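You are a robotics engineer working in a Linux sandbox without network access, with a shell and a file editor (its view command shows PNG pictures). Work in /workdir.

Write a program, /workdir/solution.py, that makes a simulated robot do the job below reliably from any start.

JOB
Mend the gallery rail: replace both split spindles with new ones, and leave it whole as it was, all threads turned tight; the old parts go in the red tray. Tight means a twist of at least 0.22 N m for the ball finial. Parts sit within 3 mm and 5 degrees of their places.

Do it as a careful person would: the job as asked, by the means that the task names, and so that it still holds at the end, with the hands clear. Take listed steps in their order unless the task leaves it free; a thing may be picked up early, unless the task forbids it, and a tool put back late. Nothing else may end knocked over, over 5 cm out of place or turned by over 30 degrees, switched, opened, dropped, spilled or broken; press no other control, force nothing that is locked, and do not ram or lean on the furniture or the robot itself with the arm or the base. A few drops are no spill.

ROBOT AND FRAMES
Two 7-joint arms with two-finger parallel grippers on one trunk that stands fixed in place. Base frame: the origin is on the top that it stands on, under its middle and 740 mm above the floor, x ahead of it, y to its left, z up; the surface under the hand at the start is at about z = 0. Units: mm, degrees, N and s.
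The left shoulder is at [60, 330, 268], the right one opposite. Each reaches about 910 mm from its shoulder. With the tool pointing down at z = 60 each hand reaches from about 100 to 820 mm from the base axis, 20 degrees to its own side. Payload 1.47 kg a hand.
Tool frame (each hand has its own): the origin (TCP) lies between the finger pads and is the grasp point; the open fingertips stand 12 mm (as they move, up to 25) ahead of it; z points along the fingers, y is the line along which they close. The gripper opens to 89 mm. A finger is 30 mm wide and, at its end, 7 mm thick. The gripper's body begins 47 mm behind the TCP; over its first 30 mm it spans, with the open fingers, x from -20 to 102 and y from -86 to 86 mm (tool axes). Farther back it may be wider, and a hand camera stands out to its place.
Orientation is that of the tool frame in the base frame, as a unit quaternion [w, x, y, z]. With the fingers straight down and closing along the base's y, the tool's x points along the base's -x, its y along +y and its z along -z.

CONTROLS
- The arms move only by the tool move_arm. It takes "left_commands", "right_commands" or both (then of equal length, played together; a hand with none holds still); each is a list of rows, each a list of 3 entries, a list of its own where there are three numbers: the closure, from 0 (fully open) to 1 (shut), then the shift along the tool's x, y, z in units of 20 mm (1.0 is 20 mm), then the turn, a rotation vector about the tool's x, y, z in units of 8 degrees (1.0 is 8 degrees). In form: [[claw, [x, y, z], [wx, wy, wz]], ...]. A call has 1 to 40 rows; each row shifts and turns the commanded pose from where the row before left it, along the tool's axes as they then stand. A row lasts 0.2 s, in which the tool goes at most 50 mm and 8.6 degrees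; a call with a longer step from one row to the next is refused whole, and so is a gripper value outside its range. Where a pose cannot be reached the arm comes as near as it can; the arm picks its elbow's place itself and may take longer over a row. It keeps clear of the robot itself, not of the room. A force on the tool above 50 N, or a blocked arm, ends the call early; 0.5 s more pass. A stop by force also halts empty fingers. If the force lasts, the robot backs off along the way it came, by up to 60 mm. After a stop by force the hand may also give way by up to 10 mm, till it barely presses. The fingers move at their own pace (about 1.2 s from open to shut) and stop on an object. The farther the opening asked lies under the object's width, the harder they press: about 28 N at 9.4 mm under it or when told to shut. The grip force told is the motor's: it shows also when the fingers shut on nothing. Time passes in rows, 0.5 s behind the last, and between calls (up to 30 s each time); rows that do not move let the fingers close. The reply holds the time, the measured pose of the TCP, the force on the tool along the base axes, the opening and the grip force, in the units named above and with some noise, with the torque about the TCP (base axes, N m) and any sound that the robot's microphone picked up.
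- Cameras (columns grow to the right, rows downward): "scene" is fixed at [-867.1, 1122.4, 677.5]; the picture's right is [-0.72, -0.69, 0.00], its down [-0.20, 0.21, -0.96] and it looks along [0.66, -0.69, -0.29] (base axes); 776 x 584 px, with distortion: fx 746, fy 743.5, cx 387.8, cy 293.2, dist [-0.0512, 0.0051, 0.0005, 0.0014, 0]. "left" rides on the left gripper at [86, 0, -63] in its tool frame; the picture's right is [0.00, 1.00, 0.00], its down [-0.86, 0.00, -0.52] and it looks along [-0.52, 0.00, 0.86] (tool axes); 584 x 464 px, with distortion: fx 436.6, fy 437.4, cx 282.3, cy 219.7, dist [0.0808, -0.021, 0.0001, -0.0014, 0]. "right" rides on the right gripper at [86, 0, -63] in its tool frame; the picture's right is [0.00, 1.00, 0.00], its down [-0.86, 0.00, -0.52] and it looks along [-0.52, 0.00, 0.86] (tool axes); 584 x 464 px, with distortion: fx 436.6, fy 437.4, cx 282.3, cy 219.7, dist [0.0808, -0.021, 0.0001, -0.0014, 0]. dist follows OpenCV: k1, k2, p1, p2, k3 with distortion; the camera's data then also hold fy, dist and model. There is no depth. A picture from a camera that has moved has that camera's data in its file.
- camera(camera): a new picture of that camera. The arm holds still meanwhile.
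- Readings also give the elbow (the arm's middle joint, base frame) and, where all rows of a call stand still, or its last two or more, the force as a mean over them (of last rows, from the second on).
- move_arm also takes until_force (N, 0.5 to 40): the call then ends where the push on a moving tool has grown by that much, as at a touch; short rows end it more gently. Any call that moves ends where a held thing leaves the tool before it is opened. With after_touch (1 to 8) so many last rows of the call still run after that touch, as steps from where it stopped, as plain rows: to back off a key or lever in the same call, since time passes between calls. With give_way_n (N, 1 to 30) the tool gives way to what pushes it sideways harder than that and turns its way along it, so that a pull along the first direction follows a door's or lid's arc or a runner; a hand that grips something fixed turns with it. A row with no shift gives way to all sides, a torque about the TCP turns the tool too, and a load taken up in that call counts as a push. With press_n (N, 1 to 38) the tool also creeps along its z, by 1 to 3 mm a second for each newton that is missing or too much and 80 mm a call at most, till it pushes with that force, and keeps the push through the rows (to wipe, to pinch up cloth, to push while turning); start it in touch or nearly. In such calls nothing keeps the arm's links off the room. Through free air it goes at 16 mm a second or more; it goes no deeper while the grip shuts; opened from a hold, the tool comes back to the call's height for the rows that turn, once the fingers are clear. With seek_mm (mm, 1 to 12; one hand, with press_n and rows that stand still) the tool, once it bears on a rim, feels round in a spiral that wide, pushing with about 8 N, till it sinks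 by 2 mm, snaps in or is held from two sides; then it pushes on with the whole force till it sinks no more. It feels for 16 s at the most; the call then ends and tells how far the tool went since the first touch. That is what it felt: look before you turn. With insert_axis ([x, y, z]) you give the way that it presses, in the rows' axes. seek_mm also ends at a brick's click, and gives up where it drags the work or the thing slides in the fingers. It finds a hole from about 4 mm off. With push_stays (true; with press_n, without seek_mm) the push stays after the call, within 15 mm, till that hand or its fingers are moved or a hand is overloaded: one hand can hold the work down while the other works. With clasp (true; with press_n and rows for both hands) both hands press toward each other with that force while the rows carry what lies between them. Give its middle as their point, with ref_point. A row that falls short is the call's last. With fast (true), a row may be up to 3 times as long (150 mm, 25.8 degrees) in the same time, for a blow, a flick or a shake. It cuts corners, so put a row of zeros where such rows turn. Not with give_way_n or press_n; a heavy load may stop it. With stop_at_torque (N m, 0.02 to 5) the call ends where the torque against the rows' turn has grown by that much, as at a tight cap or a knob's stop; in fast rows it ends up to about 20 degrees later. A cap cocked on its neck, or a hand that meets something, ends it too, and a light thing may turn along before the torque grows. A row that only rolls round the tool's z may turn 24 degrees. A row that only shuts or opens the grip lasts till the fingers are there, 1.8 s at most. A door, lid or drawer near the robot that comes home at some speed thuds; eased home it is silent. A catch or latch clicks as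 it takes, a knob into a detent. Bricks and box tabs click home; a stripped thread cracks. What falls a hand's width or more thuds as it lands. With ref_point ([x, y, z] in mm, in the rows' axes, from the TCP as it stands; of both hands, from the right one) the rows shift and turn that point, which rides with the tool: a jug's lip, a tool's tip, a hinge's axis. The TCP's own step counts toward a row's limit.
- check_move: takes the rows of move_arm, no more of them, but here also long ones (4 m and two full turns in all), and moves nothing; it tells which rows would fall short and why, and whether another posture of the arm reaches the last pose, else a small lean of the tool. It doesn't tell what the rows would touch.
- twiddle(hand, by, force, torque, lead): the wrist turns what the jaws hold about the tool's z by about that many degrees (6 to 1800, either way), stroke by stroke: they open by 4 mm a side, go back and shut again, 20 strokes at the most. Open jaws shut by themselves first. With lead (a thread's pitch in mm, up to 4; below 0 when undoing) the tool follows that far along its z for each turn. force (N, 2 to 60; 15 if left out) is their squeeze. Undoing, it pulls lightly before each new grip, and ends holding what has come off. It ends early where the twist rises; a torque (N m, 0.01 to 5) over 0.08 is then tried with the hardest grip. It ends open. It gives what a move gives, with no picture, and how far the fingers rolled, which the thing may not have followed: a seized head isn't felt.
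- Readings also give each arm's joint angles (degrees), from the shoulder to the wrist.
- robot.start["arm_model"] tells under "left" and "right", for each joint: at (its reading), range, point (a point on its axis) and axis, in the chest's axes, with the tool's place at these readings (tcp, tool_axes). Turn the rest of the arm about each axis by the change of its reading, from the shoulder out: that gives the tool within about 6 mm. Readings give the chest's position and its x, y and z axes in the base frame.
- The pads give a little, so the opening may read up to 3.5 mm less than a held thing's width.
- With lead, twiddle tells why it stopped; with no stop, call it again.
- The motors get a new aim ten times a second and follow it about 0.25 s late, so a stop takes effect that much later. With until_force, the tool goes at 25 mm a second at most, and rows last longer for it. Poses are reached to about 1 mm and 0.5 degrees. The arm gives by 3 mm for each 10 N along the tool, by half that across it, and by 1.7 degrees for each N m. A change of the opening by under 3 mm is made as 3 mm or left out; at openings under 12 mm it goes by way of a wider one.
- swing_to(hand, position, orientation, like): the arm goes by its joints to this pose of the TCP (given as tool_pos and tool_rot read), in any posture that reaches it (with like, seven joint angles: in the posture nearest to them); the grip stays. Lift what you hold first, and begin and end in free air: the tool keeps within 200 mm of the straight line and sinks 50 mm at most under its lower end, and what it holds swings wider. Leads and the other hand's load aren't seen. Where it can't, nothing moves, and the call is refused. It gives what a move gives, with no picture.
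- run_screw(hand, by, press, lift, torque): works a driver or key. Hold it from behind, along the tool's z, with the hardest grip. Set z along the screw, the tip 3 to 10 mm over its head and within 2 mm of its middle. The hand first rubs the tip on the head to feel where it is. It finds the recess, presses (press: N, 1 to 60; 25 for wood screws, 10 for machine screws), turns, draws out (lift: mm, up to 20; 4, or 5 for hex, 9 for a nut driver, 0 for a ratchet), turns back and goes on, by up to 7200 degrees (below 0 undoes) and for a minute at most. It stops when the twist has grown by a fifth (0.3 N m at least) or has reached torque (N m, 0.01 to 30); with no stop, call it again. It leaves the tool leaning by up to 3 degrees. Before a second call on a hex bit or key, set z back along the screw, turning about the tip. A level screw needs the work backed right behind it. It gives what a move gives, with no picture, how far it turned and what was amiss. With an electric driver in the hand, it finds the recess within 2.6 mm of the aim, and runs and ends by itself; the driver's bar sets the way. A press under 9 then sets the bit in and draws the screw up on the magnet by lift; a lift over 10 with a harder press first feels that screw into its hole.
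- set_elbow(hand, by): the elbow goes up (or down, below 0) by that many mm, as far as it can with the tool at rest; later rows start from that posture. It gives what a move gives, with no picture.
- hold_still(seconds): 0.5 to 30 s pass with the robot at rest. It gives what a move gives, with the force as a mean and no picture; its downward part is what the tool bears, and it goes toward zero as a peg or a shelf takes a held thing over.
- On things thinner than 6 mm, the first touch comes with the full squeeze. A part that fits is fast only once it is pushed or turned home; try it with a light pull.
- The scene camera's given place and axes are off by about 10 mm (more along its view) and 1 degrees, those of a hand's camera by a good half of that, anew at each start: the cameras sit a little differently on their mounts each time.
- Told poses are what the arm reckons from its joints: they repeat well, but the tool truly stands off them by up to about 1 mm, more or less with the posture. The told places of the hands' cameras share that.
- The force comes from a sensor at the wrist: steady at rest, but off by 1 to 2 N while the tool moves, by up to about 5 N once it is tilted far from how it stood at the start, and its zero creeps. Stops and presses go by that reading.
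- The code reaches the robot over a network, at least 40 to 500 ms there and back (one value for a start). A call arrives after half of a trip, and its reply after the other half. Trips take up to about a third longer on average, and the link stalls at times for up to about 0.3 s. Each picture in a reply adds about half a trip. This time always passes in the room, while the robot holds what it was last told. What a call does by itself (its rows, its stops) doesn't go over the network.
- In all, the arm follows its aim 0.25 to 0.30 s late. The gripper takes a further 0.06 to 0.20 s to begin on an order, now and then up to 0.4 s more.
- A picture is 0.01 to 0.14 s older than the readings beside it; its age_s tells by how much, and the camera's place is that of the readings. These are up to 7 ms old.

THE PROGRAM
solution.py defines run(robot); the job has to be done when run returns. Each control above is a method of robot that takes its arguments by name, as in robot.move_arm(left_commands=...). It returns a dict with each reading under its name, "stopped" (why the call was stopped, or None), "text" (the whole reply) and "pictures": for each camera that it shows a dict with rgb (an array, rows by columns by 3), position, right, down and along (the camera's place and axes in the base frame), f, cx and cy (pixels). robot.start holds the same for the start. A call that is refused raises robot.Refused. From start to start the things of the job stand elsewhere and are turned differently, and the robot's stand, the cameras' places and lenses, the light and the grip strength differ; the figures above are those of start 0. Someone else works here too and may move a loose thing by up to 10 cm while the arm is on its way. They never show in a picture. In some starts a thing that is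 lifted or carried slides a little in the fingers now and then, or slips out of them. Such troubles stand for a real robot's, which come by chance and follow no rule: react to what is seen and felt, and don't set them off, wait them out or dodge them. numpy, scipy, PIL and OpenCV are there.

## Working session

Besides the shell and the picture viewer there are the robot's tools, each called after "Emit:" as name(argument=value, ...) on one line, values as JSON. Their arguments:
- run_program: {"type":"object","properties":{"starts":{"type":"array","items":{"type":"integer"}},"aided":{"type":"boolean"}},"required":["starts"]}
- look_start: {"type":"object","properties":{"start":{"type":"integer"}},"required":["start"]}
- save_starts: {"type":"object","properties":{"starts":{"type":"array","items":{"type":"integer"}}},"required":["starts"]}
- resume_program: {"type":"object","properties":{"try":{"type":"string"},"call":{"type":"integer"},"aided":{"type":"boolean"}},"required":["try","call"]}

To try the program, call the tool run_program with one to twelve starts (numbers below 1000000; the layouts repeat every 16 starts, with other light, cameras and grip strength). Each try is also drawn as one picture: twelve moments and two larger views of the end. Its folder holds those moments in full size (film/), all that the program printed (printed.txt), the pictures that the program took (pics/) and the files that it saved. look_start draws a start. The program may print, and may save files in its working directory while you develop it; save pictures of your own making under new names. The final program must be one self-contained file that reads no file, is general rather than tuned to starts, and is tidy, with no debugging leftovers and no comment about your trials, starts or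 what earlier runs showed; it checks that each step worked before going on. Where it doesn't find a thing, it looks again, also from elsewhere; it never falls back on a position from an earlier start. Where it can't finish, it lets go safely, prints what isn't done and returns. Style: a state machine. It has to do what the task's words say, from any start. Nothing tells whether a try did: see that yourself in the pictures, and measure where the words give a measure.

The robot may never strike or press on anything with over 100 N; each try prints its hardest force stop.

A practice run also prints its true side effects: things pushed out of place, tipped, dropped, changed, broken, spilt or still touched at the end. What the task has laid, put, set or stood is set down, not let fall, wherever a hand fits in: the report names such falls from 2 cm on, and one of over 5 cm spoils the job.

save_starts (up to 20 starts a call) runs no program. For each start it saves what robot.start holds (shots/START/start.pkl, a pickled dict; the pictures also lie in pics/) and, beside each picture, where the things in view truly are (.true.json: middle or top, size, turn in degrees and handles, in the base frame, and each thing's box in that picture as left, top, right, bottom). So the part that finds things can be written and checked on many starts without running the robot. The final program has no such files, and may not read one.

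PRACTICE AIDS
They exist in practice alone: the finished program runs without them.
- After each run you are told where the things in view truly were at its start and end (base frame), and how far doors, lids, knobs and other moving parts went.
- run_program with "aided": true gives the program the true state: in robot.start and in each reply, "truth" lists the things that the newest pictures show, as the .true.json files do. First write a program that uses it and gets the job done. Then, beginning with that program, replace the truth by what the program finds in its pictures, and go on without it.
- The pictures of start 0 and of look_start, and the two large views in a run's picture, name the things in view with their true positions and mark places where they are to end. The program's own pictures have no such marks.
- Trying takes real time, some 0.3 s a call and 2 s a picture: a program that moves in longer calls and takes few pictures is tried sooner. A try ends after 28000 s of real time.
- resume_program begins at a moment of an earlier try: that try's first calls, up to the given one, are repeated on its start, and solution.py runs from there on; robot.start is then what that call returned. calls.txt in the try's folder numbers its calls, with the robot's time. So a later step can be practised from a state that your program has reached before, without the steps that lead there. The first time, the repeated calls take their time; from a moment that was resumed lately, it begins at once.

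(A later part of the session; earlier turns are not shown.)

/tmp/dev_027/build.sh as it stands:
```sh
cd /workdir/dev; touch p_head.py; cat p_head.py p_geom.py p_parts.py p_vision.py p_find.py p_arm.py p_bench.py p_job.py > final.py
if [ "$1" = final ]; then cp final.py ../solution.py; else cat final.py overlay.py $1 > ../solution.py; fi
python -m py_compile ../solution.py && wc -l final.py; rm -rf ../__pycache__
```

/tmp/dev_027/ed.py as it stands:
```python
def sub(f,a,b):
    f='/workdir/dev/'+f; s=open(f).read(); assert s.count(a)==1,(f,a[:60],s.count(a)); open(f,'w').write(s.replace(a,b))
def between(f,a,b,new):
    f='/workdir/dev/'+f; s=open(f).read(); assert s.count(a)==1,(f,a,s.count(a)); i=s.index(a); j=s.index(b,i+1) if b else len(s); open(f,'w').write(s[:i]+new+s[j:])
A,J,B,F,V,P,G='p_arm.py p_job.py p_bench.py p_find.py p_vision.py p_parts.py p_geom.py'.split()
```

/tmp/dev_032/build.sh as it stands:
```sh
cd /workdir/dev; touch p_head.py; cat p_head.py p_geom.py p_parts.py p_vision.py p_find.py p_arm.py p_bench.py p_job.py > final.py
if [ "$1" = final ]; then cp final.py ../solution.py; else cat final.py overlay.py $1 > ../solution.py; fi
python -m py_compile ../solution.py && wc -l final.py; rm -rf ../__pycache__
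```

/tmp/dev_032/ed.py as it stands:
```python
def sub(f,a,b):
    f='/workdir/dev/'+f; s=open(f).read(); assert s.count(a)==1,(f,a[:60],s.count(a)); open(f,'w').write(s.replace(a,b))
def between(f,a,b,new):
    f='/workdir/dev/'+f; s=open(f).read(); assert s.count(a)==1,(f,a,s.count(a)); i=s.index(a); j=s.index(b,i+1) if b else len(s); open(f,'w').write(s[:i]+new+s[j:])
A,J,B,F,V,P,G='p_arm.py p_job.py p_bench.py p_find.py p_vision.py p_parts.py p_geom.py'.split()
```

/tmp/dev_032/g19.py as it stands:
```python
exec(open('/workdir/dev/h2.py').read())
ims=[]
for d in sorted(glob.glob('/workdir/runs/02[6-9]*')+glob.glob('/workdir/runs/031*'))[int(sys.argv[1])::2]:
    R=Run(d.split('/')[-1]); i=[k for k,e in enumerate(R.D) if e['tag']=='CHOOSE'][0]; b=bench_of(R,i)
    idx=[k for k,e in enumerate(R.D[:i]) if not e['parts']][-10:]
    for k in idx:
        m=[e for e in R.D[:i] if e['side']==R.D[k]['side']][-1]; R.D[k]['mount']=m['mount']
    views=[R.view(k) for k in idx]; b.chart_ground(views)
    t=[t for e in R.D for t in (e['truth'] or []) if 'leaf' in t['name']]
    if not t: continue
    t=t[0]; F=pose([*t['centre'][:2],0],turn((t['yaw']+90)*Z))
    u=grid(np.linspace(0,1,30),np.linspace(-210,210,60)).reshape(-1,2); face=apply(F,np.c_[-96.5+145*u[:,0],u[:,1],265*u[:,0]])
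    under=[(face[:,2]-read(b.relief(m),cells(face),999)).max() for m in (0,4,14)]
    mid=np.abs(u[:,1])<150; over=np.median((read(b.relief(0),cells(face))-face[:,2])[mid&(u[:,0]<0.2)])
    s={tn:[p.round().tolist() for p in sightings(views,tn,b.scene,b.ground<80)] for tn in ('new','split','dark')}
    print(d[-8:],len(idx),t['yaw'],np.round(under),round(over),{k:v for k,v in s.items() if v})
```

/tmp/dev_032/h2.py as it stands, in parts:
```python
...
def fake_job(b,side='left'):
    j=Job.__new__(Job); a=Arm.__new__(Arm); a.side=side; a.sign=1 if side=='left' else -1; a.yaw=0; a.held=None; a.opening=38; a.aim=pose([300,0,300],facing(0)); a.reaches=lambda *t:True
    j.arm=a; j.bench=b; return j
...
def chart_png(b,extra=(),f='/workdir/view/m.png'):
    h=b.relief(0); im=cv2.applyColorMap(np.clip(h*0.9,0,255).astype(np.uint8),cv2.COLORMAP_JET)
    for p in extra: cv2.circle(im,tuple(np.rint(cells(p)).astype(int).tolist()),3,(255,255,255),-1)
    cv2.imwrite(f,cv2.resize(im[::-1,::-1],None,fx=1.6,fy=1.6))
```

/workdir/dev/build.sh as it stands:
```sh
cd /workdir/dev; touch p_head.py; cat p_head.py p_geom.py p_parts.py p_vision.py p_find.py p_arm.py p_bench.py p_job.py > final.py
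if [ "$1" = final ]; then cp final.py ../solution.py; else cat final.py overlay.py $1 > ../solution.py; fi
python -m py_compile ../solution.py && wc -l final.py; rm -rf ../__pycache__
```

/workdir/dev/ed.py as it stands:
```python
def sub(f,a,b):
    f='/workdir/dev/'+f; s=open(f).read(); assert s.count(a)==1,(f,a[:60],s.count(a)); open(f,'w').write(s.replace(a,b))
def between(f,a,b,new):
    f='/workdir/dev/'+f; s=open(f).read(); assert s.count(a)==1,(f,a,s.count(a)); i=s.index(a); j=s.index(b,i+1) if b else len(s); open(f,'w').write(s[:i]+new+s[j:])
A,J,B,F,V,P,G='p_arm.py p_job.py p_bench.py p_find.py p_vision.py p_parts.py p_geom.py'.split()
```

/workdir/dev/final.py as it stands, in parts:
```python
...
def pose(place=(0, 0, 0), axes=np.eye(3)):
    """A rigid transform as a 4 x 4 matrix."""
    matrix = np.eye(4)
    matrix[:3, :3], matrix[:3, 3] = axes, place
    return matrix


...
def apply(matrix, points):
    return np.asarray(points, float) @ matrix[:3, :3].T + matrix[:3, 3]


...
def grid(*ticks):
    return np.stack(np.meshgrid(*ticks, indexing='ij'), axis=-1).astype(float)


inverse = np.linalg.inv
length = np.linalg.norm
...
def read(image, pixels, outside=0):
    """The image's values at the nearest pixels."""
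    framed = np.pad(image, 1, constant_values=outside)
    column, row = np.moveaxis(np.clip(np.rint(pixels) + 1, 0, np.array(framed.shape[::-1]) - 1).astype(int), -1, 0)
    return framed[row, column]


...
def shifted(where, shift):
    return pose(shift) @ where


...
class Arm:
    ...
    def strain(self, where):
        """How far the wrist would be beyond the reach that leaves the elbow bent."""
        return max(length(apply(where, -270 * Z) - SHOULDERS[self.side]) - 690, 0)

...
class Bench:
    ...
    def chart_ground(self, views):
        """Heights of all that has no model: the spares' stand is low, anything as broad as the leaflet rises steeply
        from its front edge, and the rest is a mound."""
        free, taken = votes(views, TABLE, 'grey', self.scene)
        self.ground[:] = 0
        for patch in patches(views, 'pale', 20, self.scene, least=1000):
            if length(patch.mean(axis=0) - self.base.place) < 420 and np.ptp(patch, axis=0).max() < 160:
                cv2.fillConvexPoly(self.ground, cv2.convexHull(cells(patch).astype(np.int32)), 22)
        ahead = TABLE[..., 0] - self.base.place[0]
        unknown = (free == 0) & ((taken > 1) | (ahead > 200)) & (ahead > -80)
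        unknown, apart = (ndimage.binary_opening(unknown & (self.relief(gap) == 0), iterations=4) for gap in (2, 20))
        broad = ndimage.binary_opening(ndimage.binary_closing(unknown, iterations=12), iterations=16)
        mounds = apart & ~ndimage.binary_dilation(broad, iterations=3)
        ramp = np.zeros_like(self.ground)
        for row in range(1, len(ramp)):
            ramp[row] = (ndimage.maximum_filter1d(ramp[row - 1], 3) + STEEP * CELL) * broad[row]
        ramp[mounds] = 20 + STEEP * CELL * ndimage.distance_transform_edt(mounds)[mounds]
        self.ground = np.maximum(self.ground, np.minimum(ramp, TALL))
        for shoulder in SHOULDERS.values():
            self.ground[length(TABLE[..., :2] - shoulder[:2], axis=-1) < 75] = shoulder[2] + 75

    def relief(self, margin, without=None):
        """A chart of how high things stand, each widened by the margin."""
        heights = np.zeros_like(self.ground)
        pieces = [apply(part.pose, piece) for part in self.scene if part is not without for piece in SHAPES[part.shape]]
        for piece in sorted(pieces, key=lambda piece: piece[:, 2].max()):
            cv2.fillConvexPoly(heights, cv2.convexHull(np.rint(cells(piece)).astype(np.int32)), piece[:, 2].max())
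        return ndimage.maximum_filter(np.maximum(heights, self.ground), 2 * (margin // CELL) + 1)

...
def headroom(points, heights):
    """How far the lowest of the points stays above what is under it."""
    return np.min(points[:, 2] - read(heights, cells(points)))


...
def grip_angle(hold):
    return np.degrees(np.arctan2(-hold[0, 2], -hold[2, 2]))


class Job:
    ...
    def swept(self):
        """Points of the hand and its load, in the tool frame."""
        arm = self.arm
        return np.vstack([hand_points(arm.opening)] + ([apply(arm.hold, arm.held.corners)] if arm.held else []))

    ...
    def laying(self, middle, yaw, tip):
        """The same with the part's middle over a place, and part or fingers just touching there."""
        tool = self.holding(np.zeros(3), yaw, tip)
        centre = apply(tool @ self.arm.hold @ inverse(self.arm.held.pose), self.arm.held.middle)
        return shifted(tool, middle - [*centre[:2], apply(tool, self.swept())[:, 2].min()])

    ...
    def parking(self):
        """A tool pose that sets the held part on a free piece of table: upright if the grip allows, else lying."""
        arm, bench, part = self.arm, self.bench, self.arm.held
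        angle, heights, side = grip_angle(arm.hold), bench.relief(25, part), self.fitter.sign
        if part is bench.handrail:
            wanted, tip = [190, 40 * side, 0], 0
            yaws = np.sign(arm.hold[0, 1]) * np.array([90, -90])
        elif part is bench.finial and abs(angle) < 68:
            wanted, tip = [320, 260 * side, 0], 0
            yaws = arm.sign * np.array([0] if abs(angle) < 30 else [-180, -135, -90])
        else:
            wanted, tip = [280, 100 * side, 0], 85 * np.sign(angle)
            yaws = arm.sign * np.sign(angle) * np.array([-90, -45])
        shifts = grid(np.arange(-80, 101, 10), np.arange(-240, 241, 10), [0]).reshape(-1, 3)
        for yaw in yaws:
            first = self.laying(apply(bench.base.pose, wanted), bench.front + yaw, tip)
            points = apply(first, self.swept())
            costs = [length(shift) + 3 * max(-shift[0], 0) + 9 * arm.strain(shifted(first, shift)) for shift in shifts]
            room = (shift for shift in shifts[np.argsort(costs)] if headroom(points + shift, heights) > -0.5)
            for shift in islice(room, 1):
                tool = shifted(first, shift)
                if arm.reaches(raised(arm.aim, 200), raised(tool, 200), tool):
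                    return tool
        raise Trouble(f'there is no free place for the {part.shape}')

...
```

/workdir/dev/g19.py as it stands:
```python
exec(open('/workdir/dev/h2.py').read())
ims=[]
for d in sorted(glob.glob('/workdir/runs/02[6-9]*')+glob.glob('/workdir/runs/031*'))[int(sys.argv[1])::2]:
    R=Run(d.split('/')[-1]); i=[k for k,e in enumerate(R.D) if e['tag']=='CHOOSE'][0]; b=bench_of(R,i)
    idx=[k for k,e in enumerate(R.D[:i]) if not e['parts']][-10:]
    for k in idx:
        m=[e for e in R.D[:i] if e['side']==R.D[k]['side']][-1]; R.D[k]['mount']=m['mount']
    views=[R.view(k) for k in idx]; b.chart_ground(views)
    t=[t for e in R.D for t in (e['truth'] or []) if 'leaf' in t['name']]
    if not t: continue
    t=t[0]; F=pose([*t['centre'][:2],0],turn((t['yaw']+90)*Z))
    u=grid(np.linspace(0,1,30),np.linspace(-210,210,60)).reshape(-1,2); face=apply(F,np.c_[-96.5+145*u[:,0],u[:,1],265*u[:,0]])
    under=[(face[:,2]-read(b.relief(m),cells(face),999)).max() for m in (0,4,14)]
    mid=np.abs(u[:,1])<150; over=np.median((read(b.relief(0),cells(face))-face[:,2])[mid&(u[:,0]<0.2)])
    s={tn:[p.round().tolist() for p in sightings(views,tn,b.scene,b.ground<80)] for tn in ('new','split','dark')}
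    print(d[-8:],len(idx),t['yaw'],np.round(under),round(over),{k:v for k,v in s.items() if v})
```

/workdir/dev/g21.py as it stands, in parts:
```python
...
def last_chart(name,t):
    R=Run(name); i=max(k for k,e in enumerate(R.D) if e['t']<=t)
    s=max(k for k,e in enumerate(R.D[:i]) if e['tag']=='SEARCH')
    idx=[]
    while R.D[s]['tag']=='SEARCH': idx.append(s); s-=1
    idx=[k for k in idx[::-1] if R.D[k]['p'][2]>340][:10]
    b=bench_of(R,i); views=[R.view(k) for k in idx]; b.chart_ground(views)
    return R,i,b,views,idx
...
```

```bash
cd /workdir && cp -r dev /tmp/dev_040 && python - <<'E'
exec(open('dev/ed.py').read())
sub(B,"""        mounds = apart & ~ndimage.binary_dilation(broad, iterations=3)
""","""        broad |= unknown & ndimage.binary_dilation(broad, iterations=18)
        mounds = apart & ~ndimage.binary_dilation(broad, iterations=3)
""")
sub(B,"""        ramp[mounds] =""","""        ramp = ndimage.maximum_filter1d(ramp, 7)
        ramp[mounds] =""")
E
python dev/g21.py; (python dev/g19.py 0 > /tmp/a0 & python dev/g19.py 1 > /tmp/a1; wait; cat /tmp/a0 /tmp/a1)
```

```text
040_start1 [95, 96, 97, 98, 99, 100, 101, 102, 103, 104]
0.6758616874957895 [ 428.06 -502.45   18.28]
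[[  0.   0.   0.   0.  -4.   0.   0.   0.  -9. -24. -24.]
 [ -3.  -3.  -3.  -8.  -8.  -8. -12. -17. -21. -21. -21.]
 [ -7.  -7. -11. -11. -20. -16. -16. -20. -24. -24. -29.]
 [-10. -15. -15. -19. -23. -28. -23. -28. -32. -32. -32.]
 [-18. -18. -18. -22. -31. -31. -31. -31. -36. -36. -40.]
 [-21. -26. -26. -30. -39. -48. -43. -43. -43. -43. -43.]
 [-29. -29. -29. -34. -47. -51. -51. -47. -51. -47. -51.]
 [-33. -37. -37. -41. -50. -59. -59. -55. -59. -59. -59.]
 [-40. -40. -40. -45. -58. -61. -61. -61. -61. -61. -61.]
 [-33. -33. -33. -33. -33. -33. -33. -33. -33. -33. -33.]]
040_start16 [42, 43, 44, 45, 46, 47, 48, 49, 50, 51]
9.13793103448276 [ 392.11 -156.32    9.14]
[[  -4.   -4.    0.    0.    0.    0.    0.    0.  -23.  -22.    0.]
 [ -17.  -17.  -21.  -17.  -17.  -17.   -8.   -3.    1.    1.    5.]
 [ -29.  -29.  -29.  -29.  -29.  -29.  -24.  -16.   -7.   -2.    2.]
 [ -45.  -41.  -41.  -41.  -45.  -41.  -41.  -19.  -10.   -6.   -6.]
 [ -58.  -53.  -58.  -58.  -58.  -58.  -49.  -22.  -14.  -14.   -9.]
 [-136.  -74.  -70.  -74.  -70.  -74.  -57.  -30.  -21.  -17.  -13.]
 [-116. -116.  -86.  -86.  -91.  -78.  -60.  -34.  -25.  -20.  -20.]
 [ -88.  -88.  -88.  -88.  -88.  -88.  -68.  -41.  -28.  -28.  -24.]
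 [ -61.  -61.  -61.  -61.  -61.  -61.  -61.  -45.  -36.  -31.  -27.]
 [ -33.  -33.  -33.  -33.  -33.  -33.  -33.  -33.  -33.  -33.  -33.]]
040_start9 [80, 81, 82, 83, 84, 85, 86, 87, 88, 89]
210.17241379310346 [ 514.7  -385.44  210.17]
[[   0.   -4.   -9.   -4.    0.   -4.   -4.  -13.   -9.  -13.  -13.]
 [  -3.   -8.  -12.  -25.  -25.  -30.  -25.  -30.  -30.  -39.  -39.]
 [  -7.  -11.  -16.  -29.  -51.  -51.  -46.  -51.  -55.  -55.  -60.]
 [ -10.  -15.  -19.  -37.  -85.  -72.  -76.  -72.  -76.  -76.  -76.]
 [ -14.  -18.  -22.  -40.  -88.  -97. -102. -102.  -97.  -97.  -97.]
 [ -17.  -21.  -30.  -43.  -92. -123. -123. -123. -123. -123. -123.]
 [ -20.  -29.  -34.  -47.  -95. -116. -116. -116. -116. -116. -116.]
 [ 192.  -33.  -37.  -50.  -88.  -88.  -88.  -88.  -88.  -88.  -88.]
 [ -31.  -36.  -40.  -53.  -61.  -61.  -61.  -61.  -61.  -61.  -61.]
 [ -33.  -33.  -33.  -33.  -33.  -33.  -33.  -33.  -33.  -33.  -33.]]
_start11 10 -90.0 [265. 265. 265.] -1 {'split': [[234.0, 116.0, 88.0], [180.0, 260.0, 16.0]], 'dark': [[210.0, 80.0, 160.0], [174.0, 23.0, 16.0]]}
_start13 10 -93.0 [201. 183. -15.] 0 {'split': [[180.0, 260.0, 16.0], [204.0, 272.0, 40.0], [180.0, 260.0, 8.0]], 'dark': [[210.0, 80.0, 160.0], [186.0, 68.0, 8.0]]}
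_start15 10 -75.0 [265.  -4. -15.] 25 {'split': [[204.0, -64.0, 48.0], [198.0, 260.0, 24.0], [186.0, 206.0, 8.0], [186.0, 257.0, 8.0], [180.0, 200.0, 16.0], [174.0, -64.0, 16.0], [186.0, 146.0, 8.0]], 'dark': [[204.0, 74.0, 168.0], [186.0, 62.0, 8.0]]}
_start17 10 -94.0 [  9.   0. -15.] 3 {'dark': [[174.0, -166.0, 16.0]]}
start100 10 -107.0 [256. -13. -15.] 21 {'split': [[216.0, 272.0, 36.0], [174.0, 5.0, 8.0]], 'dark': [[186.0, 62.0, 8.0]]}
start102 10 -81.0 [201.  -8. -15.] 18 {'split': [[174.0, 8.0, 16.0], [174.0, 194.0, 8.0], [174.0, 257.0, 16.0]], 'dark': [[210.0, 80.0, 160.0], [210.0, -118.0, 140.0], [186.0, 62.0, 16.0]]}
start104 10 -97.0 [  9.   0. -15.] 0 {'split': [[186.0, -4.0, 8.0]]}
_start97 10 -94.0 [  5.  -4. -15.] 8 {'split': [[201.0, -58.0, 40.0], [183.0, -178.0, 16.0], [186.0, -64.0, 8.0], [726.0, -82.0, 16.0], [174.0, 158.0, 16.0]]}
start112 10 -79.0 [  9.  -4. -15.] 30 {'split': [[198.0, -112.0, 48.0], [204.0, -58.0, 48.0], [198.0, 164.0, 32.0], [174.0, -118.0, 8.0], [180.0, -172.0, 12.0], [180.0, -64.0, 16.0], [732.0, 68.0, 16.0], [186.0, 152.0, 8.0], [180.0, 2.0, 12.0]], 'dark': [[204.0, -28.0, 176.0], [162.0, -100.0, 8.0], [165.0, 2.0, 8.0], [156.0, 65.0, 8.0]]}
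start115 10 -89.0 [146.   0. -15.] 4 {'dark': [[186.0, 68.0, 16.0]]}
start117 10 -92.0 [146.   0. -15.] 0 {'split': [[738.0, 98.0, 16.0], [180.0, 260.0, 8.0], [183.0, -55.0, 8.0]], 'dark': [[204.0, 74.0, 160.0], [186.0, 68.0, 8.0], [174.0, 155.0, 16.0]]}
start129 10 -94.0 [110.   0. -15.] 7 {'split': [[204.0, -58.0, 40.0], [186.0, -58.0, 16.0]], 'dark': [[174.0, -88.0, 16.0]]}
start134 10 -81.0 [256.  18.  -8.] -3 {'split': [[186.0, 260.0, 16.0], [174.0, 203.0, 16.0]], 'dark': [[210.0, 80.0, 160.0], [186.0, 68.0, 8.0], [222.0, 74.0, 16.0]]}
start136 10 -97.0 [  1.  -4. -15.] 12 {'split': [[228.0, 116.0, 64.0], [180.0, 146.0, 12.0], [180.0, -112.0, 16.0], [174.0, 203.0, 16.0]], 'dark': [[210.0, 26.0, 168.0]]}
start208 10 -79.0 [  9.  -8. -15.] 22 {'dark': [[180.0, -88.0, 12.0]]}
_start12 10 -94.0 [238. 228. -15.] 3 {'dark': [[186.0, 62.0, 12.0]]}
_start14 10 -89.0 [110.  91. -13.] -9 {'split': [[198.0, 263.0, 24.0], [186.0, 260.0, 8.0], [186.0, 146.0, 8.0], [180.0, 203.0, 16.0]], 'dark': [[174.0, 80.0, 12.0]]}
_start16 10 -79.0 [  9.  -8. -15.] 21 {'split': [[234.0, 74.0, 96.0], [228.0, 122.0, 64.0]], 'dark': [[207.0, -22.0, 160.0], [186.0, -88.0, 8.0]]}
6_start8 10 -97.0 [  1.  -4. -15.] 13 {'split': [[732.0, 68.0, 12.0]]}
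start101 10 -92.0 [146.   0. -15.] 3 {'split': [[189.0, 266.0, 16.0], [180.0, 260.0, 16.0], [174.0, 200.0, 16.0]]}
start103 10 -96.0 [  9.  -9. -15.] 26 {'dark': [[156.0, 2.0, 8.0]]}
_start96 10 -79.0 [19. 10. -8.] 0 {'new': [[216.0, -4.0, 160.0], [198.0, 38.0, 16.0]], 'dark': [[186.0, -10.0, 16.0]]}
_start99 10 -88.0 [155.  27. -13.] -9 {'dark': [[174.0, -67.0, 16.0], [186.0, 68.0, 12.0]]}
start113 10 -94.0 [  9.  -8. -15.] 8 {'dark': [[210.0, -28.0, 168.0]]}
start116 10 -107.0 [210. 192. -15.] 13 {'split': [[213.0, 272.0, 36.0], [180.0, 266.0, 8.0], [180.0, 260.0, 8.0]], 'dark': [[186.0, 65.0, 16.0]]}
start120 10 -97.0 [ 18.   9. -13.] -1 {'split': [[210.0, -4.0, 40.0], [192.0, -7.0, 8.0]], 'dark': [[204.0, 20.0, 160.0], [180.0, 86.0, 8.0]]}
start133 10 -92.0 [137.  -4. -15.] 8 {'split': [[171.0, 2.0, 12.0]]}
start135 10 -96.0 [ 23.  18. -15.] 4 {'dark': [[210.0, 80.0, 168.0], [186.0, 68.0, 12.0]]}
start206 10 -89.0 [82. 27. -4.] -14 {'split': [[204.0, -64.0, 48.0], [198.0, 260.0, 24.0], [219.0, -4.0, 32.0], [186.0, 254.0, 8.0], [180.0, -58.0, 16.0], [180.0, 203.0, 8.0]], 'dark': [[198.0, 74.0, 128.0], [183.0, 134.0, 8.0], [186.0, 68.0, 8.0]]}
start209 10 -94.0 [27.  9. -9.] -9 {'dark': [[210.0, -22.0, 168.0], [180.0, -91.0, 12.0]]}
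```

View /workdir/view/m.png

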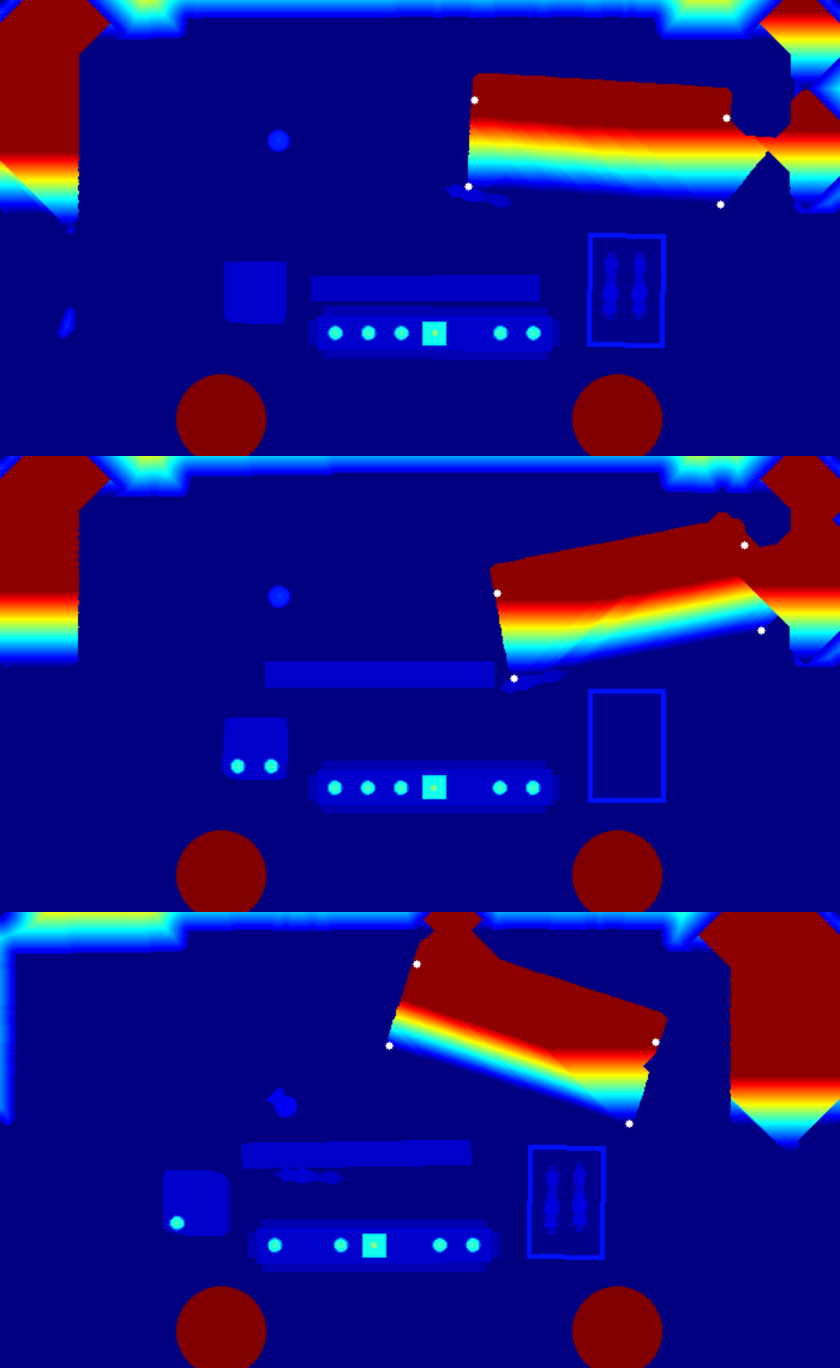

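```bash
cd /workdir && python - <<'E'
exec(open('dev/ed.py').read())
sub(B,"ramp = ndimage.maximum_filter1d(ramp, 7)","ramp = ndimage.maximum_filter1d(ramp, 11)")
sub(J,"""        angle, heights, side = grip_angle(arm.hold), bench.relief(25, part), self.fitter.sign
""","""        angle, side = grip_angle(arm.hold), self.fitter.sign
""")
sub(J,"""        shifts = grid(np.arange(-80, 101, 10), np.arange(-240, 241, 10), [0]).reshape(-1, 3)
        for yaw in yaws:
            first = self.laying(apply(bench.base.pose, wanted), bench.front + yaw, tip)
            points = apply(first, self.swept())
            costs = [length(shift) + 3 * max(-shift[0], 0) + 9 * arm.strain(shifted(first, shift)) for shift in shifts]
            room = (shift for shift in shifts[np.argsort(costs)] if headroom(points + shift, heights) > -0.5)
            for shift in islice(room, 1):
""","""        shifts = grid(np.arange(-80, 181, 10), np.arange(-260, 261, 10), [0]).reshape(-1, 3)
        for margin, yaw in product((25, 12, 2), yaws):
            first = self.laying(apply(bench.base.pose, wanted), bench.front + yaw, tip)
            points, heights = apply(first, self.swept()), bench.relief(margin, part)
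            costs = [length(shift) + 3 * max(-shift[0], 0) + 9 * arm.strain(shifted(first, shift)) for shift in shifts]
            room = (shift for shift in shifts[np.argsort(costs)] if headroom(points + shift, heights) > -0.5)
            for shift in islice(room, 0, 60, 15):
""")
E
cat > dev/g22.py <<'E'
exec(open('/workdir/dev/g21.py').read().split("if __name__")[0])
R,i,b,views,idx=last_chart('040_start9',808); j=fake_job(b); a=j.arm; j.fitter=a
a.held=b.handrail; a.opening=39; a.tool=pose(R.D[i]['p'],R.D[i]['R']); a.hold=inverse(a.tool)@b.handrail.pose; print(a.hold)
t=time.time(); tool=j.parking(); print(tool,time.time()-t)
b.handrail.pose=tool@a.hold; chart_png(b)
E
python dev/g22.py
```

```text
[[-0.   -1.    0.01 -0.28]
 [-1.    0.    0.    0.05]
 [-0.   -0.01 -1.   25.19]
 [ 0.    0.    0.    1.  ]]
[[  0.    -1.    -0.   523.87]
 [ -1.    -0.    -0.01 275.7 ]
 [  0.01   0.    -1.    25.19]
 [  0.     0.     0.     1.  ]] 0.19617986679077148
```

View /workdir/view/m.png

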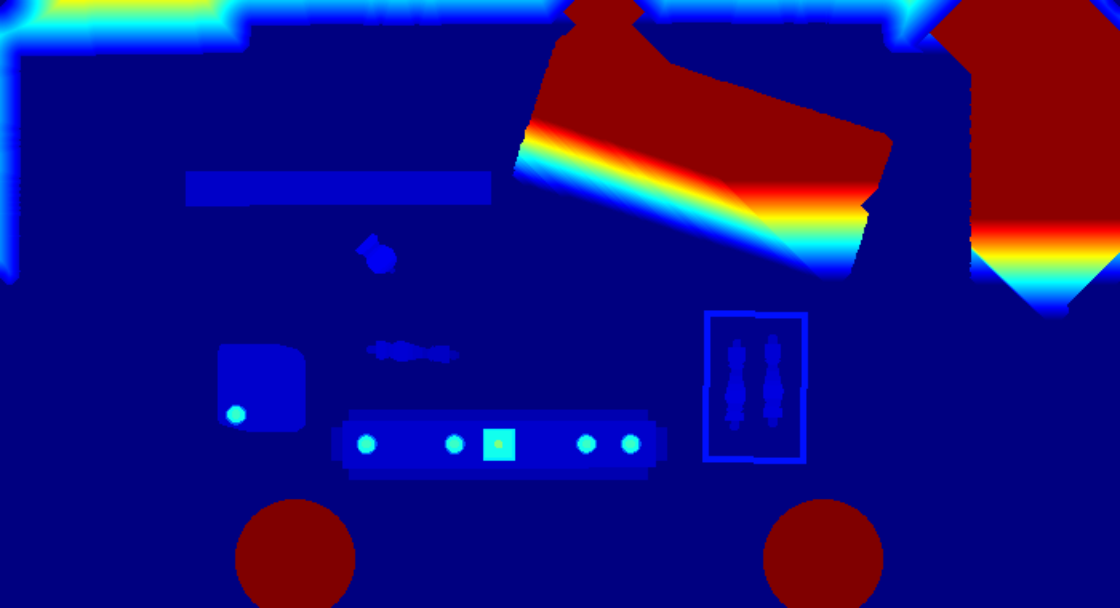

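```bash
cd /workdir && grep -n '.\{121,\}' dev/p_*.py; sh dev/build.sh inj.py
```

```text
1558 final.py
```

Emit:
run_program(starts=[1,9,16,2,5,8,11,13], aided=true)

```text
start 1: the program ran to its end; ended at 1316 s after 611 calls; force stops 0; side effects: none; picture: runs/041_start1/film.png
truly, at the start (base frame, mm): turned spindle middle [205.0, 140.0, 67.0], turned -90.0 degrees; turned spindle middle [242.0, 303.0, 65.0], turned -90.0 degrees; turned spindle middle [205.0, 30.0, 67.0], turned -90.0 degrees; turned spindle middle [242.0, 247.0, 65.0], turned -90.0 degrees; turned spindle middle [205.0, -135.0, 67.0], turned -90.0 degrees; turned spindle middle [205.0, -190.0, 67.0], turned -90.0 degrees; handrail middle [205.0, -25.0, 122.0], turned -90.0 degrees; ball finial middle [205.0, -25.0, 157.0], turned -90.0 degrees; split spindle middle [205.0, 85.0, 67.0], turned -90.0 degrees; split spindle middle [205.0, -80.0, 67.0], turned -90.0 degrees; scrap tray top [275.0, -345.0, 4.0], turned -90.0 degrees; rail leaflet middle [529.0, -299.0, 133.0], turned -94.0 degrees; red tray middle [275.0, -345.0, 20.0], turned -90.0 degrees; gallery rail base middle [205.0, -25.0, 72.0], turned -90.0 degrees
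truly, at the end (base frame, mm): turned spindle middle [205.0, 140.0, 67.0], turned -91.0 degrees; turned spindle middle [205.0, -81.0, 67.0], turned -90.0 degrees; turned spindle middle [205.0, 29.0, 67.0], turned -90.0 degrees; turned spindle middle [205.0, 85.0, 67.0], turned -105.0 degrees; turned spindle middle [205.0, -136.0, 67.0], turned -90.0 degrees; turned spindle middle [205.0, -191.0, 67.0], turned -90.0 degrees; handrail middle [205.0, -26.0, 122.0], turned -90.0 degrees; ball finial middle [205.0, -25.0, 157.0], turned -45.0 degrees; split spindle middle [279.0, -322.0, 15.0], turned 90.0 degrees; split spindle middle [276.0, -367.0, 15.0], turned -89.0 degrees; scrap tray top [273.0, -344.0, 4.0], turned -90.0 degrees; red tray middle [273.0, -344.0, 20.0], turned -90.0 degrees; rail leaflet middle [529.0, -299.0, 133.0], turned -94.0 degrees
truly, parts that move: near roller conveyor number twenty-seven roller turns from 0 (shut) to 360 (open) degrees: 0 at the start, 0 to 0 on the way, 0 at the end
PARK: (injected) finial at [525. 235.  57.]
PARK: (injected) handrail at [395.  15.  55.]
LIFT: (injected) split at [226. -79. 131.]
DISCARD: (injected) split at [ 295. -100.  140.]
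The rail is mended.

start 9: the program ran to its end; ended at 1237 s after 601 calls; force stops 0; side effects: none; picture: runs/041_start9/film.png
truly, at the start (base frame, mm): turned spindle middle [205.0, 240.0, 67.0], turned -90.0 degrees; turned spindle middle [242.0, 403.0, 65.0], turned -90.0 degrees; turned spindle middle [205.0, 130.0, 67.0], turned -90.0 degrees; turned spindle middle [242.0, 347.0, 65.0], turned -90.0 degrees; turned spindle middle [205.0, -35.0, 67.0], turned -90.0 degrees; turned spindle middle [205.0, -90.0, 67.0], turned -90.0 degrees; handrail middle [205.0, 75.0, 122.0], turned -90.0 degrees; ball finial middle [205.0, 75.0, 157.0], turned -90.0 degrees; split spindle middle [205.0, 185.0, 67.0], turned -90.0 degrees; split spindle middle [205.0, 20.0, 67.0], turned -90.0 degrees; scrap tray top [275.0, -245.0, 4.0], turned -90.0 degrees; rail leaflet middle [562.0, -180.0, 133.0], turned -108.0 degrees; gallery rail base middle [205.0, 75.0, 72.0], turned -90.0 degrees; red tray middle [275.0, -245.0, 20.0], turned -90.0 degrees
truly, at the end (base frame, mm): turned spindle middle [205.0, 240.0, 67.0], turned -90.0 degrees; turned spindle middle [205.0, 21.0, 67.0], turned -90.0 degrees; turned spindle middle [205.0, 131.0, 67.0], turned -90.0 degrees; turned spindle middle [205.0, 186.0, 67.0], turned -127.0 degrees; turned spindle middle [206.0, -34.0, 67.0], turned -90.0 degrees; turned spindle middle [206.0, -89.0, 67.0], turned -90.0 degrees; handrail middle [205.0, 75.0, 122.0], turned -90.0 degrees; ball finial middle [205.0, 76.0, 157.0], turned 140.0 degrees; split spindle middle [280.0, -222.0, 15.0], turned 91.0 degrees; split spindle middle [278.0, -275.0, 15.0], turned 89.0 degrees; scrap tray top [275.0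, -244.0, 4.0], turned -90.0 degrees; red tray middle [275.0, -244.0, 20.0], turned -90.0 degrees
truly, parts that move: near roller conveyor number twenty-seven roller turns from 0 (shut) to 360 (open) degrees: 0 at the start, 0 to 0 on the way, 0 at the end
PARK: (injected) finial at [525. 336.  56.]
PARK: (injected) handrail at [311.  99. 187.]
SEAT_SPINDLE: (injected) new at [266. 240. 131.]
The rail is mended.

start 16: the program ran to its end; ended at 1034 s after 532 calls; force stops 0; side effects: none; picture: runs/041_start16/film.png
truly, at the start (base frame, mm): turned spindle middle [205.0, 140.0, 67.0], turned -90.0 degrees; turned spindle middle [205.0, 30.0, 67.0], turned -90.0 degrees; turned spindle middle [242.0, 247.0, 65.0], turned -90.0 degrees; turned spindle middle [205.0, -135.0, 67.0], turned -90.0 degrees; handrail middle [205.0, -25.0, 122.0], turned -90.0 degrees; ball finial middle [205.0, -25.0, 157.0], turned -90.0 degrees; split spindle middle [205.0, 85.0, 67.0], turned -90.0 degrees; split spindle middle [205.0, -80.0, 67.0], turned -90.0 degrees; rail leaflet middle [522.0, -345.0, 133.0], turned -79.0 degrees; red tray middle [275.0, -345.0, 20.0], turned -90.0 degrees; gallery rail base middle [205.0, -25.0, 72.0], turned -90.0 degrees
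truly, at the end (base frame, mm): turned spindle middle [204.0, 141.0, 67.0], turned -90.0 degrees; turned spindle middle [205.0, -79.0, 67.0], turned -90.0 degrees; turned spindle middle [204.0, 31.0, 67.0], turned -90.0 degrees; turned spindle middle [204.0, 86.0, 67.0], turned -91.0 degrees; turned spindle middle [205.0, -134.0, 67.0], turned -90.0 degrees; turned spindle middle [205.0, -190.0, 67.0], turned -90.0 degrees; handrail middle [204.0, -25.0, 122.0], turned -90.0 degrees; ball finial middle [205.0, -24.0, 157.0], turned -59.0 degrees; split spindle middle [279.0, -314.0, 15.0], turned 90.0 degrees; split spindle middle [279.0, -368.0, 15.0], turned 93.0 degrees; scrap tray top [276.0, -345.0, 4.0], turned -90.0 degrees; rail leaflet middle [522.0, -345.0, 133.0], turned -79.0 degrees; red tray middle [276.0, -345.0, 20.0], turned -90.0 degrees
truly, parts that move: near roller conveyor number twenty-seven roller turns from 0 (shut) to 360 (open) degrees: 0 at the start, 0 to 0 on the way, 0 at the end
DISCARD: (injected) split at [ 306. -332.  162.]
SEAT_SPINDLE: (injected) new at [204.  86. 132.]
The rail is mended.

start 2: the program ran to its end; ended at 1494 s after 841 calls; force stops 0; side effects: none; picture: runs/041_start2/film.png
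truly, at the start (base frame, mm): turned spindle middle [205.0, 240.0, 67.0], turned -90.0 degrees; turned spindle middle [242.0, 403.0, 65.0], turned -90.0 degrees; turned spindle middle [205.0, 130.0, 67.0], turned -90.0 degrees; turned spindle middle [242.0, 347.0, 65.0], turned -90.0 degrees; turned spindle middle [205.0, -35.0, 67.0], turned -90.0 degrees; turned spindle middle [205.0, -90.0, 67.0], turned -90.0 degrees; handrail middle [205.0, 75.0, 122.0], turned -90.0 degrees; ball finial middle [205.0, 75.0, 157.0], turned -90.0 degrees; split spindle middle [205.0, 185.0, 67.0], turned -90.0 degrees; split spindle middle [205.0, 20.0, 67.0], turned -90.0 degrees; scrap tray top [275.0, -245.0, 4.0], turned -90.0 degrees; gallery rail base middle [205.0, 75.0, 72.0], turned -90.0 degrees; red tray middle [275.0, -245.0, 20.0], turned -90.0 degrees
truly, at the end (base frame, mm): turned spindle middle [204.0, 240.0, 67.0], turned -90.0 degrees; turned spindle middle [204.0, 20.0, 67.0], turned -74.0 degrees; turned spindle middle [204.0, 130.0, 67.0], turned -90.0 degrees; turned spindle middle [204.0, 185.0, 67.0], turned -134.0 degrees; turned spindle middle [205.0, -35.0, 67.0], turned -90.0 degrees; turned spindle middle [205.0, -90.0, 67.0], turned -90.0 degrees; handrail middle [204.0, 75.0, 122.0], turned -90.0 degrees; ball finial middle [205.0, 75.0, 157.0], turned -46.0 degrees; split spindle middle [284.0, -220.0, 15.0], turned 92.0 degrees; split spindle middle [282.0, -286.0, 15.0], turned -75.0 degrees; scrap tray top [275.0, -245.0, 4.0], turned -90.0 degrees; red tray middle [275.0, -245.0, 20.0], turned -90.0 degrees
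truly, parts that move: near roller conveyor number twenty-seven roller turns from 0 (shut) to 360 (open) degrees: 0 at the start, 0 to 0 on the way, 0 at the end
PARK: (injected) handrail at [312.  99. 187.]
SEAT_SPINDLE: (injected) new at [214. 185. 131.]
SEAT_SPINDLE: (injected) new at [262. 197. 131.]
MAKE_ROOM: the spindle had to be raked into the open
LIFT: (injected) handrail at [394. 118.  55.]
The rail is mended.

start 5: the program ran to its end; ended at 1338 s after 709 calls; force stops 0; side effects: none; picture: runs/041_start5/film.png
truly, at the start (base frame, mm): turned spindle middle [205.0, 240.0, 67.0], turned -90.0 degrees; turned spindle middle [242.0, 403.0, 65.0], turned -90.0 degrees; turned spindle middle [205.0, 130.0, 67.0], turned -90.0 degrees; turned spindle middle [242.0, 347.0, 65.0], turned -90.0 degrees; turned spindle middle [205.0, -35.0, 67.0], turned -90.0 degrees; turned spindle middle [205.0, -90.0, 67.0], turned -90.0 degrees; handrail middle [205.0, 75.0, 122.0], turned -90.0 degrees; ball finial middle [205.0, 75.0, 157.0], turned -90.0 degrees; split spindle middle [205.0, 185.0, 67.0], turned -90.0 degrees; split spindle middle [205.0, 20.0, 67.0], turned -90.0 degrees; scrap tray top [275.0, -245.0, 4.0], turned -90.0 degrees; gallery rail base middle [205.0, 75.0, 72.0], turned -90.0 degrees; rail leaflet middle [556.0, -185.0, 133.0], turned -92.0 degrees; red tray middle [275.0, -245.0, 20.0], turned -90.0 degrees
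truly, at the end (base frame, mm): turned spindle middle [206.0, 241.0, 67.0], turned -90.0 degrees; turned spindle middle [206.0, 20.0, 67.0], turned 135.0 degrees; turned spindle middle [206.0, 131.0, 67.0], turned -90.0 degrees; turned spindle middle [206.0, 185.0, 67.0], turned -90.0 degrees; turned spindle middle [205.0, -34.0, 67.0], turned -90.0 degrees; turned spindle middle [205.0, -89.0, 67.0], turned -90.0 degrees; handrail middle [206.0, 75.0, 122.0], turned -90.0 degrees; ball finial middle [206.0, 76.0, 157.0], turned -176.0 degrees; split spindle middle [282.0, -225.0, 15.0], turned 90.0 degrees; split spindle middle [280.0, -263.0, 15.0], turned 87.0 degrees; scrap tray top [275.0, -246.0, 4.0], turned -90.0 degrees; red tray middle [275.0, -246.0, 20.0], turned -90.0 degrees
truly, parts that move: near roller conveyor number twenty-seven roller turns from 0 (shut) to 360 (open) degrees: 0 at the start, 0 to 0 on the way, 0 at the end
SEAT_SPINDLE: (injected) new at [258. 226. 130.]
MAKE_ROOM: the spindle had to be raked into the open
SEAT_HANDRAIL: (injected) handrail at [394. 113. 156.]
START_FINIAL: (injected) finial at [456. 278. 188.]
The rail is mended.

start 8: the program ran to its end; ended at 1231 s after 571 calls; force stops 0; side effects: none; picture: runs/041_start8/film.png
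truly, at the start (base frame, mm): turned spindle middle [205.0, 190.0, 67.0], turned -90.0 degrees; turned spindle middle [242.0, 353.0, 65.0], turned -90.0 degrees; turned spindle middle [205.0, 80.0, 67.0], turned -90.0 degrees; turned spindle middle [242.0, 297.0, 65.0], turned -90.0 degrees; turned spindle middle [205.0, -85.0, 67.0], turned -90.0 degrees; turned spindle middle [205.0, -140.0, 67.0], turned -90.0 degrees; handrail middle [205.0, 25.0, 122.0], turned -90.0 degrees; ball finial middle [205.0, 25.0, 157.0], turned -90.0 degrees; split spindle middle [205.0, 135.0, 67.0], turned -90.0 degrees; split spindle middle [205.0, -30.0, 67.0], turned -90.0 degrees; scrap tray top [275.0, -295.0, 4.0], turned -90.0 degrees; rail leaflet middle [528.0, -320.0, 133.0], turned -97.0 degrees; gallery rail base middle [205.0, 25.0, 72.0], turned -90.0 degrees; red tray middle [275.0, -295.0, 20.0], turned -90.0 degrees
truly, at the end (base frame, mm): turned spindle middle [204.0, 190.0, 67.0], turned -90.0 degrees; turned spindle middle [205.0, -30.0, 67.0], turned -90.0 degrees; turned spindle middle [205.0, 80.0, 67.0], turned -90.0 degrees; turned spindle middle [204.0, 135.0, 67.0], turned 90.0 degrees; turned spindle middle [205.0, -85.0, 67.0], turned -90.0 degrees; turned spindle middle [206.0, -140.0, 67.0], turned -90.0 degrees; handrail middle [205.0, 25.0, 122.0], turned -90.0 degrees; ball finial middle [205.0, 25.0, 157.0], turned 134.0 degrees; split spindle middle [283.0, -283.0, 15.0], turned 91.0 degrees; split spindle middle [283.0, -318.0, 15.0], turned 91.0 degrees; scrap tray top [275.0, -295.0, 4.0], turned -90.0 degrees; rail leaflet middle [528.0, -320.0, 133.0], turned -97.0 degrees; red tray middle [275.0, -295.0, 20.0], turned -90.0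 degrees
truly, parts that move: near roller conveyor number twenty-seven roller turns from 0 (shut) to 360 (open) degrees: 0 at the start, 0 to 0 on the way, 0 at the end
SEAT_SPINDLE: (injected) new at [234. 136. 130.]
START_FINIAL: (injected) finial at [249.  63. 188.]
The rail is mended.

start 11: the program ran to its end; ended at 1919 s after 1023 calls; force stops 0; side effects: none; picture: runs/041_start11/film.png
truly, at the start (base frame, mm): turned spindle middle [205.0, 240.0, 67.0], turned -90.0 degrees; turned spindle middle [242.0, 403.0, 65.0], turned -90.0 degrees; turned spindle middle [205.0, 130.0, 67.0], turned -90.0 degrees; turned spindle middle [242.0, 347.0, 65.0], turned -90.0 degrees; turned spindle middle [205.0, -35.0, 67.0], turned -90.0 degrees; turned spindle middle [205.0, -90.0, 67.0], turned -90.0 degrees; handrail middle [205.0, 75.0, 122.0], turned -90.0 degrees; ball finial middle [205.0, 75.0, 157.0], turned -90.0 degrees; split spindle middle [205.0, 185.0, 67.0], turned -90.0 degrees; split spindle middle [205.0, 20.0, 67.0], turned -90.0 degrees; scrap tray top [275.0, -245.0, 4.0], turned -90.0 degrees; gallery rail base middle [205.0, 75.0, 72.0], turned -90.0 degrees; red tray middle [275.0, -245.0, 20.0], turned -90.0 degrees
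truly, at the end (base frame, mm): turned spindle middle [205.0, 240.0, 67.0], turned -90.0 degrees; turned spindle middle [206.0, 20.0, 67.0], turned 75.0 degrees; turned spindle middle [205.0, 130.0, 67.0], turned -90.0 degrees; turned spindle middle [205.0, 185.0, 67.0], turned -91.0 degrees; turned spindle middle [205.0, -35.0, 67.0], turned -90.0 degrees; turned spindle middle [206.0, -90.0, 67.0], turned -90.0 degrees; handrail middle [206.0, 75.0, 122.0], turned -90.0 degrees; ball finial middle [205.0, 75.0, 157.0], turned -60.0 degrees; split spindle middle [276.0, -223.0, 15.0], turned 82.0 degrees; split spindle middle [275.0, -267.0, 15.0], turned -98.0 degrees; scrap tray top [273.0, -245.0, 4.0], turned -90.0 degrees; red tray middle [273.0, -245.0, 20.0], turned -90.0 degrees
truly, parts that move: near roller conveyor number twenty-seven roller turns from 0 (shut) to 360 (open) degrees: 0 at the start, 0 to 0 on the way, 0 at the end
PARK: (injected) handrail at [311.  97. 185.]
DISCARD: (injected) split at [ 304. -209.  142.]
DISCARD: (injected) split at [297. -62. 138.]
SEAT_SPINDLE: (injected) new at [234. 185. 130.]
SEAT_SPINDLE: (injected) new at [262. 196. 131.]
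SEAT_HANDRAIL: (injected) handrail at [204.  74. 186.]
LIFT: the handrail slipped out of the left hand
LIFT: the handrail slipped out of the left hand
The rail is mended.

start 13: the program ran to its end; ended at 1147 s after 558 calls; force stops 0; side effects: none; picture: runs/041_start13/film.png
truly, at the start (base frame, mm): turned spindle middle [205.0, 240.0, 67.0], turned -90.0 degrees; turned spindle middle [242.0, 403.0, 65.0], turned -90.0 degrees; turned spindle middle [205.0, 130.0, 67.0], turned -90.0 degrees; turned spindle middle [242.0, 347.0, 65.0], turned -90.0 degrees; turned spindle middle [205.0, -35.0, 67.0], turned -90.0 degrees; turned spindle middle [205.0, -90.0, 67.0], turned -90.0 degrees; handrail middle [205.0, 75.0, 122.0], turned -90.0 degrees; ball finial middle [205.0, 75.0, 157.0], turned -90.0 degrees; split spindle middle [205.0, 185.0, 67.0], turned -90.0 degrees; split spindle middle [205.0, 20.0, 67.0], turned -90.0 degrees; scrap tray top [275.0, -245.0, 4.0], turned -90.0 degrees; rail leaflet middle [578.0, -108.0, 133.0], turned -93.0 degrees; gallery rail base middle [205.0, 75.0, 72.0], turned -90.0 degrees; red tray middle [275.0, -245.0, 20.0], turned -90.0 degrees
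truly, at the end (base frame, mm): turned spindle middle [206.0, 241.0, 67.0], turned -90.0 degrees; turned spindle middle [205.0, 20.0, 67.0], turned -90.0 degrees; turned spindle middle [205.0, 130.0, 67.0], turned -90.0 degrees; turned spindle middle [206.0, 185.0, 67.0], turned -90.0 degrees; turned spindle middle [205.0, -35.0, 67.0], turned -90.0 degrees; turned spindle middle [205.0, -90.0, 67.0], turned -90.0 degrees; handrail middle [206.0, 76.0, 122.0], turned -90.0 degrees; ball finial middle [205.0, 75.0, 157.0], turned 64.0 degrees; split spindle middle [281.0, -222.0, 15.0], turned 88.0 degrees; split spindle middle [280.0, -261.0, 15.0], turned 88.0 degrees; scrap tray top [275.0, -245.0, 4.0], turned -90.0 degrees; red tray middle [275.0, -245.0, 20.0], turned -90.0 degrees
truly, parts that move: near roller conveyor number twenty-seven roller turns from 0 (shut) to 360 (open) degrees: 0 at the start, 0 to 0 on the way, 0 at the end
LIFT: the handrail slipped out of the left hand
START_FINIAL: (injected) finial at [457. 280. 188.]
The rail is mended.
```

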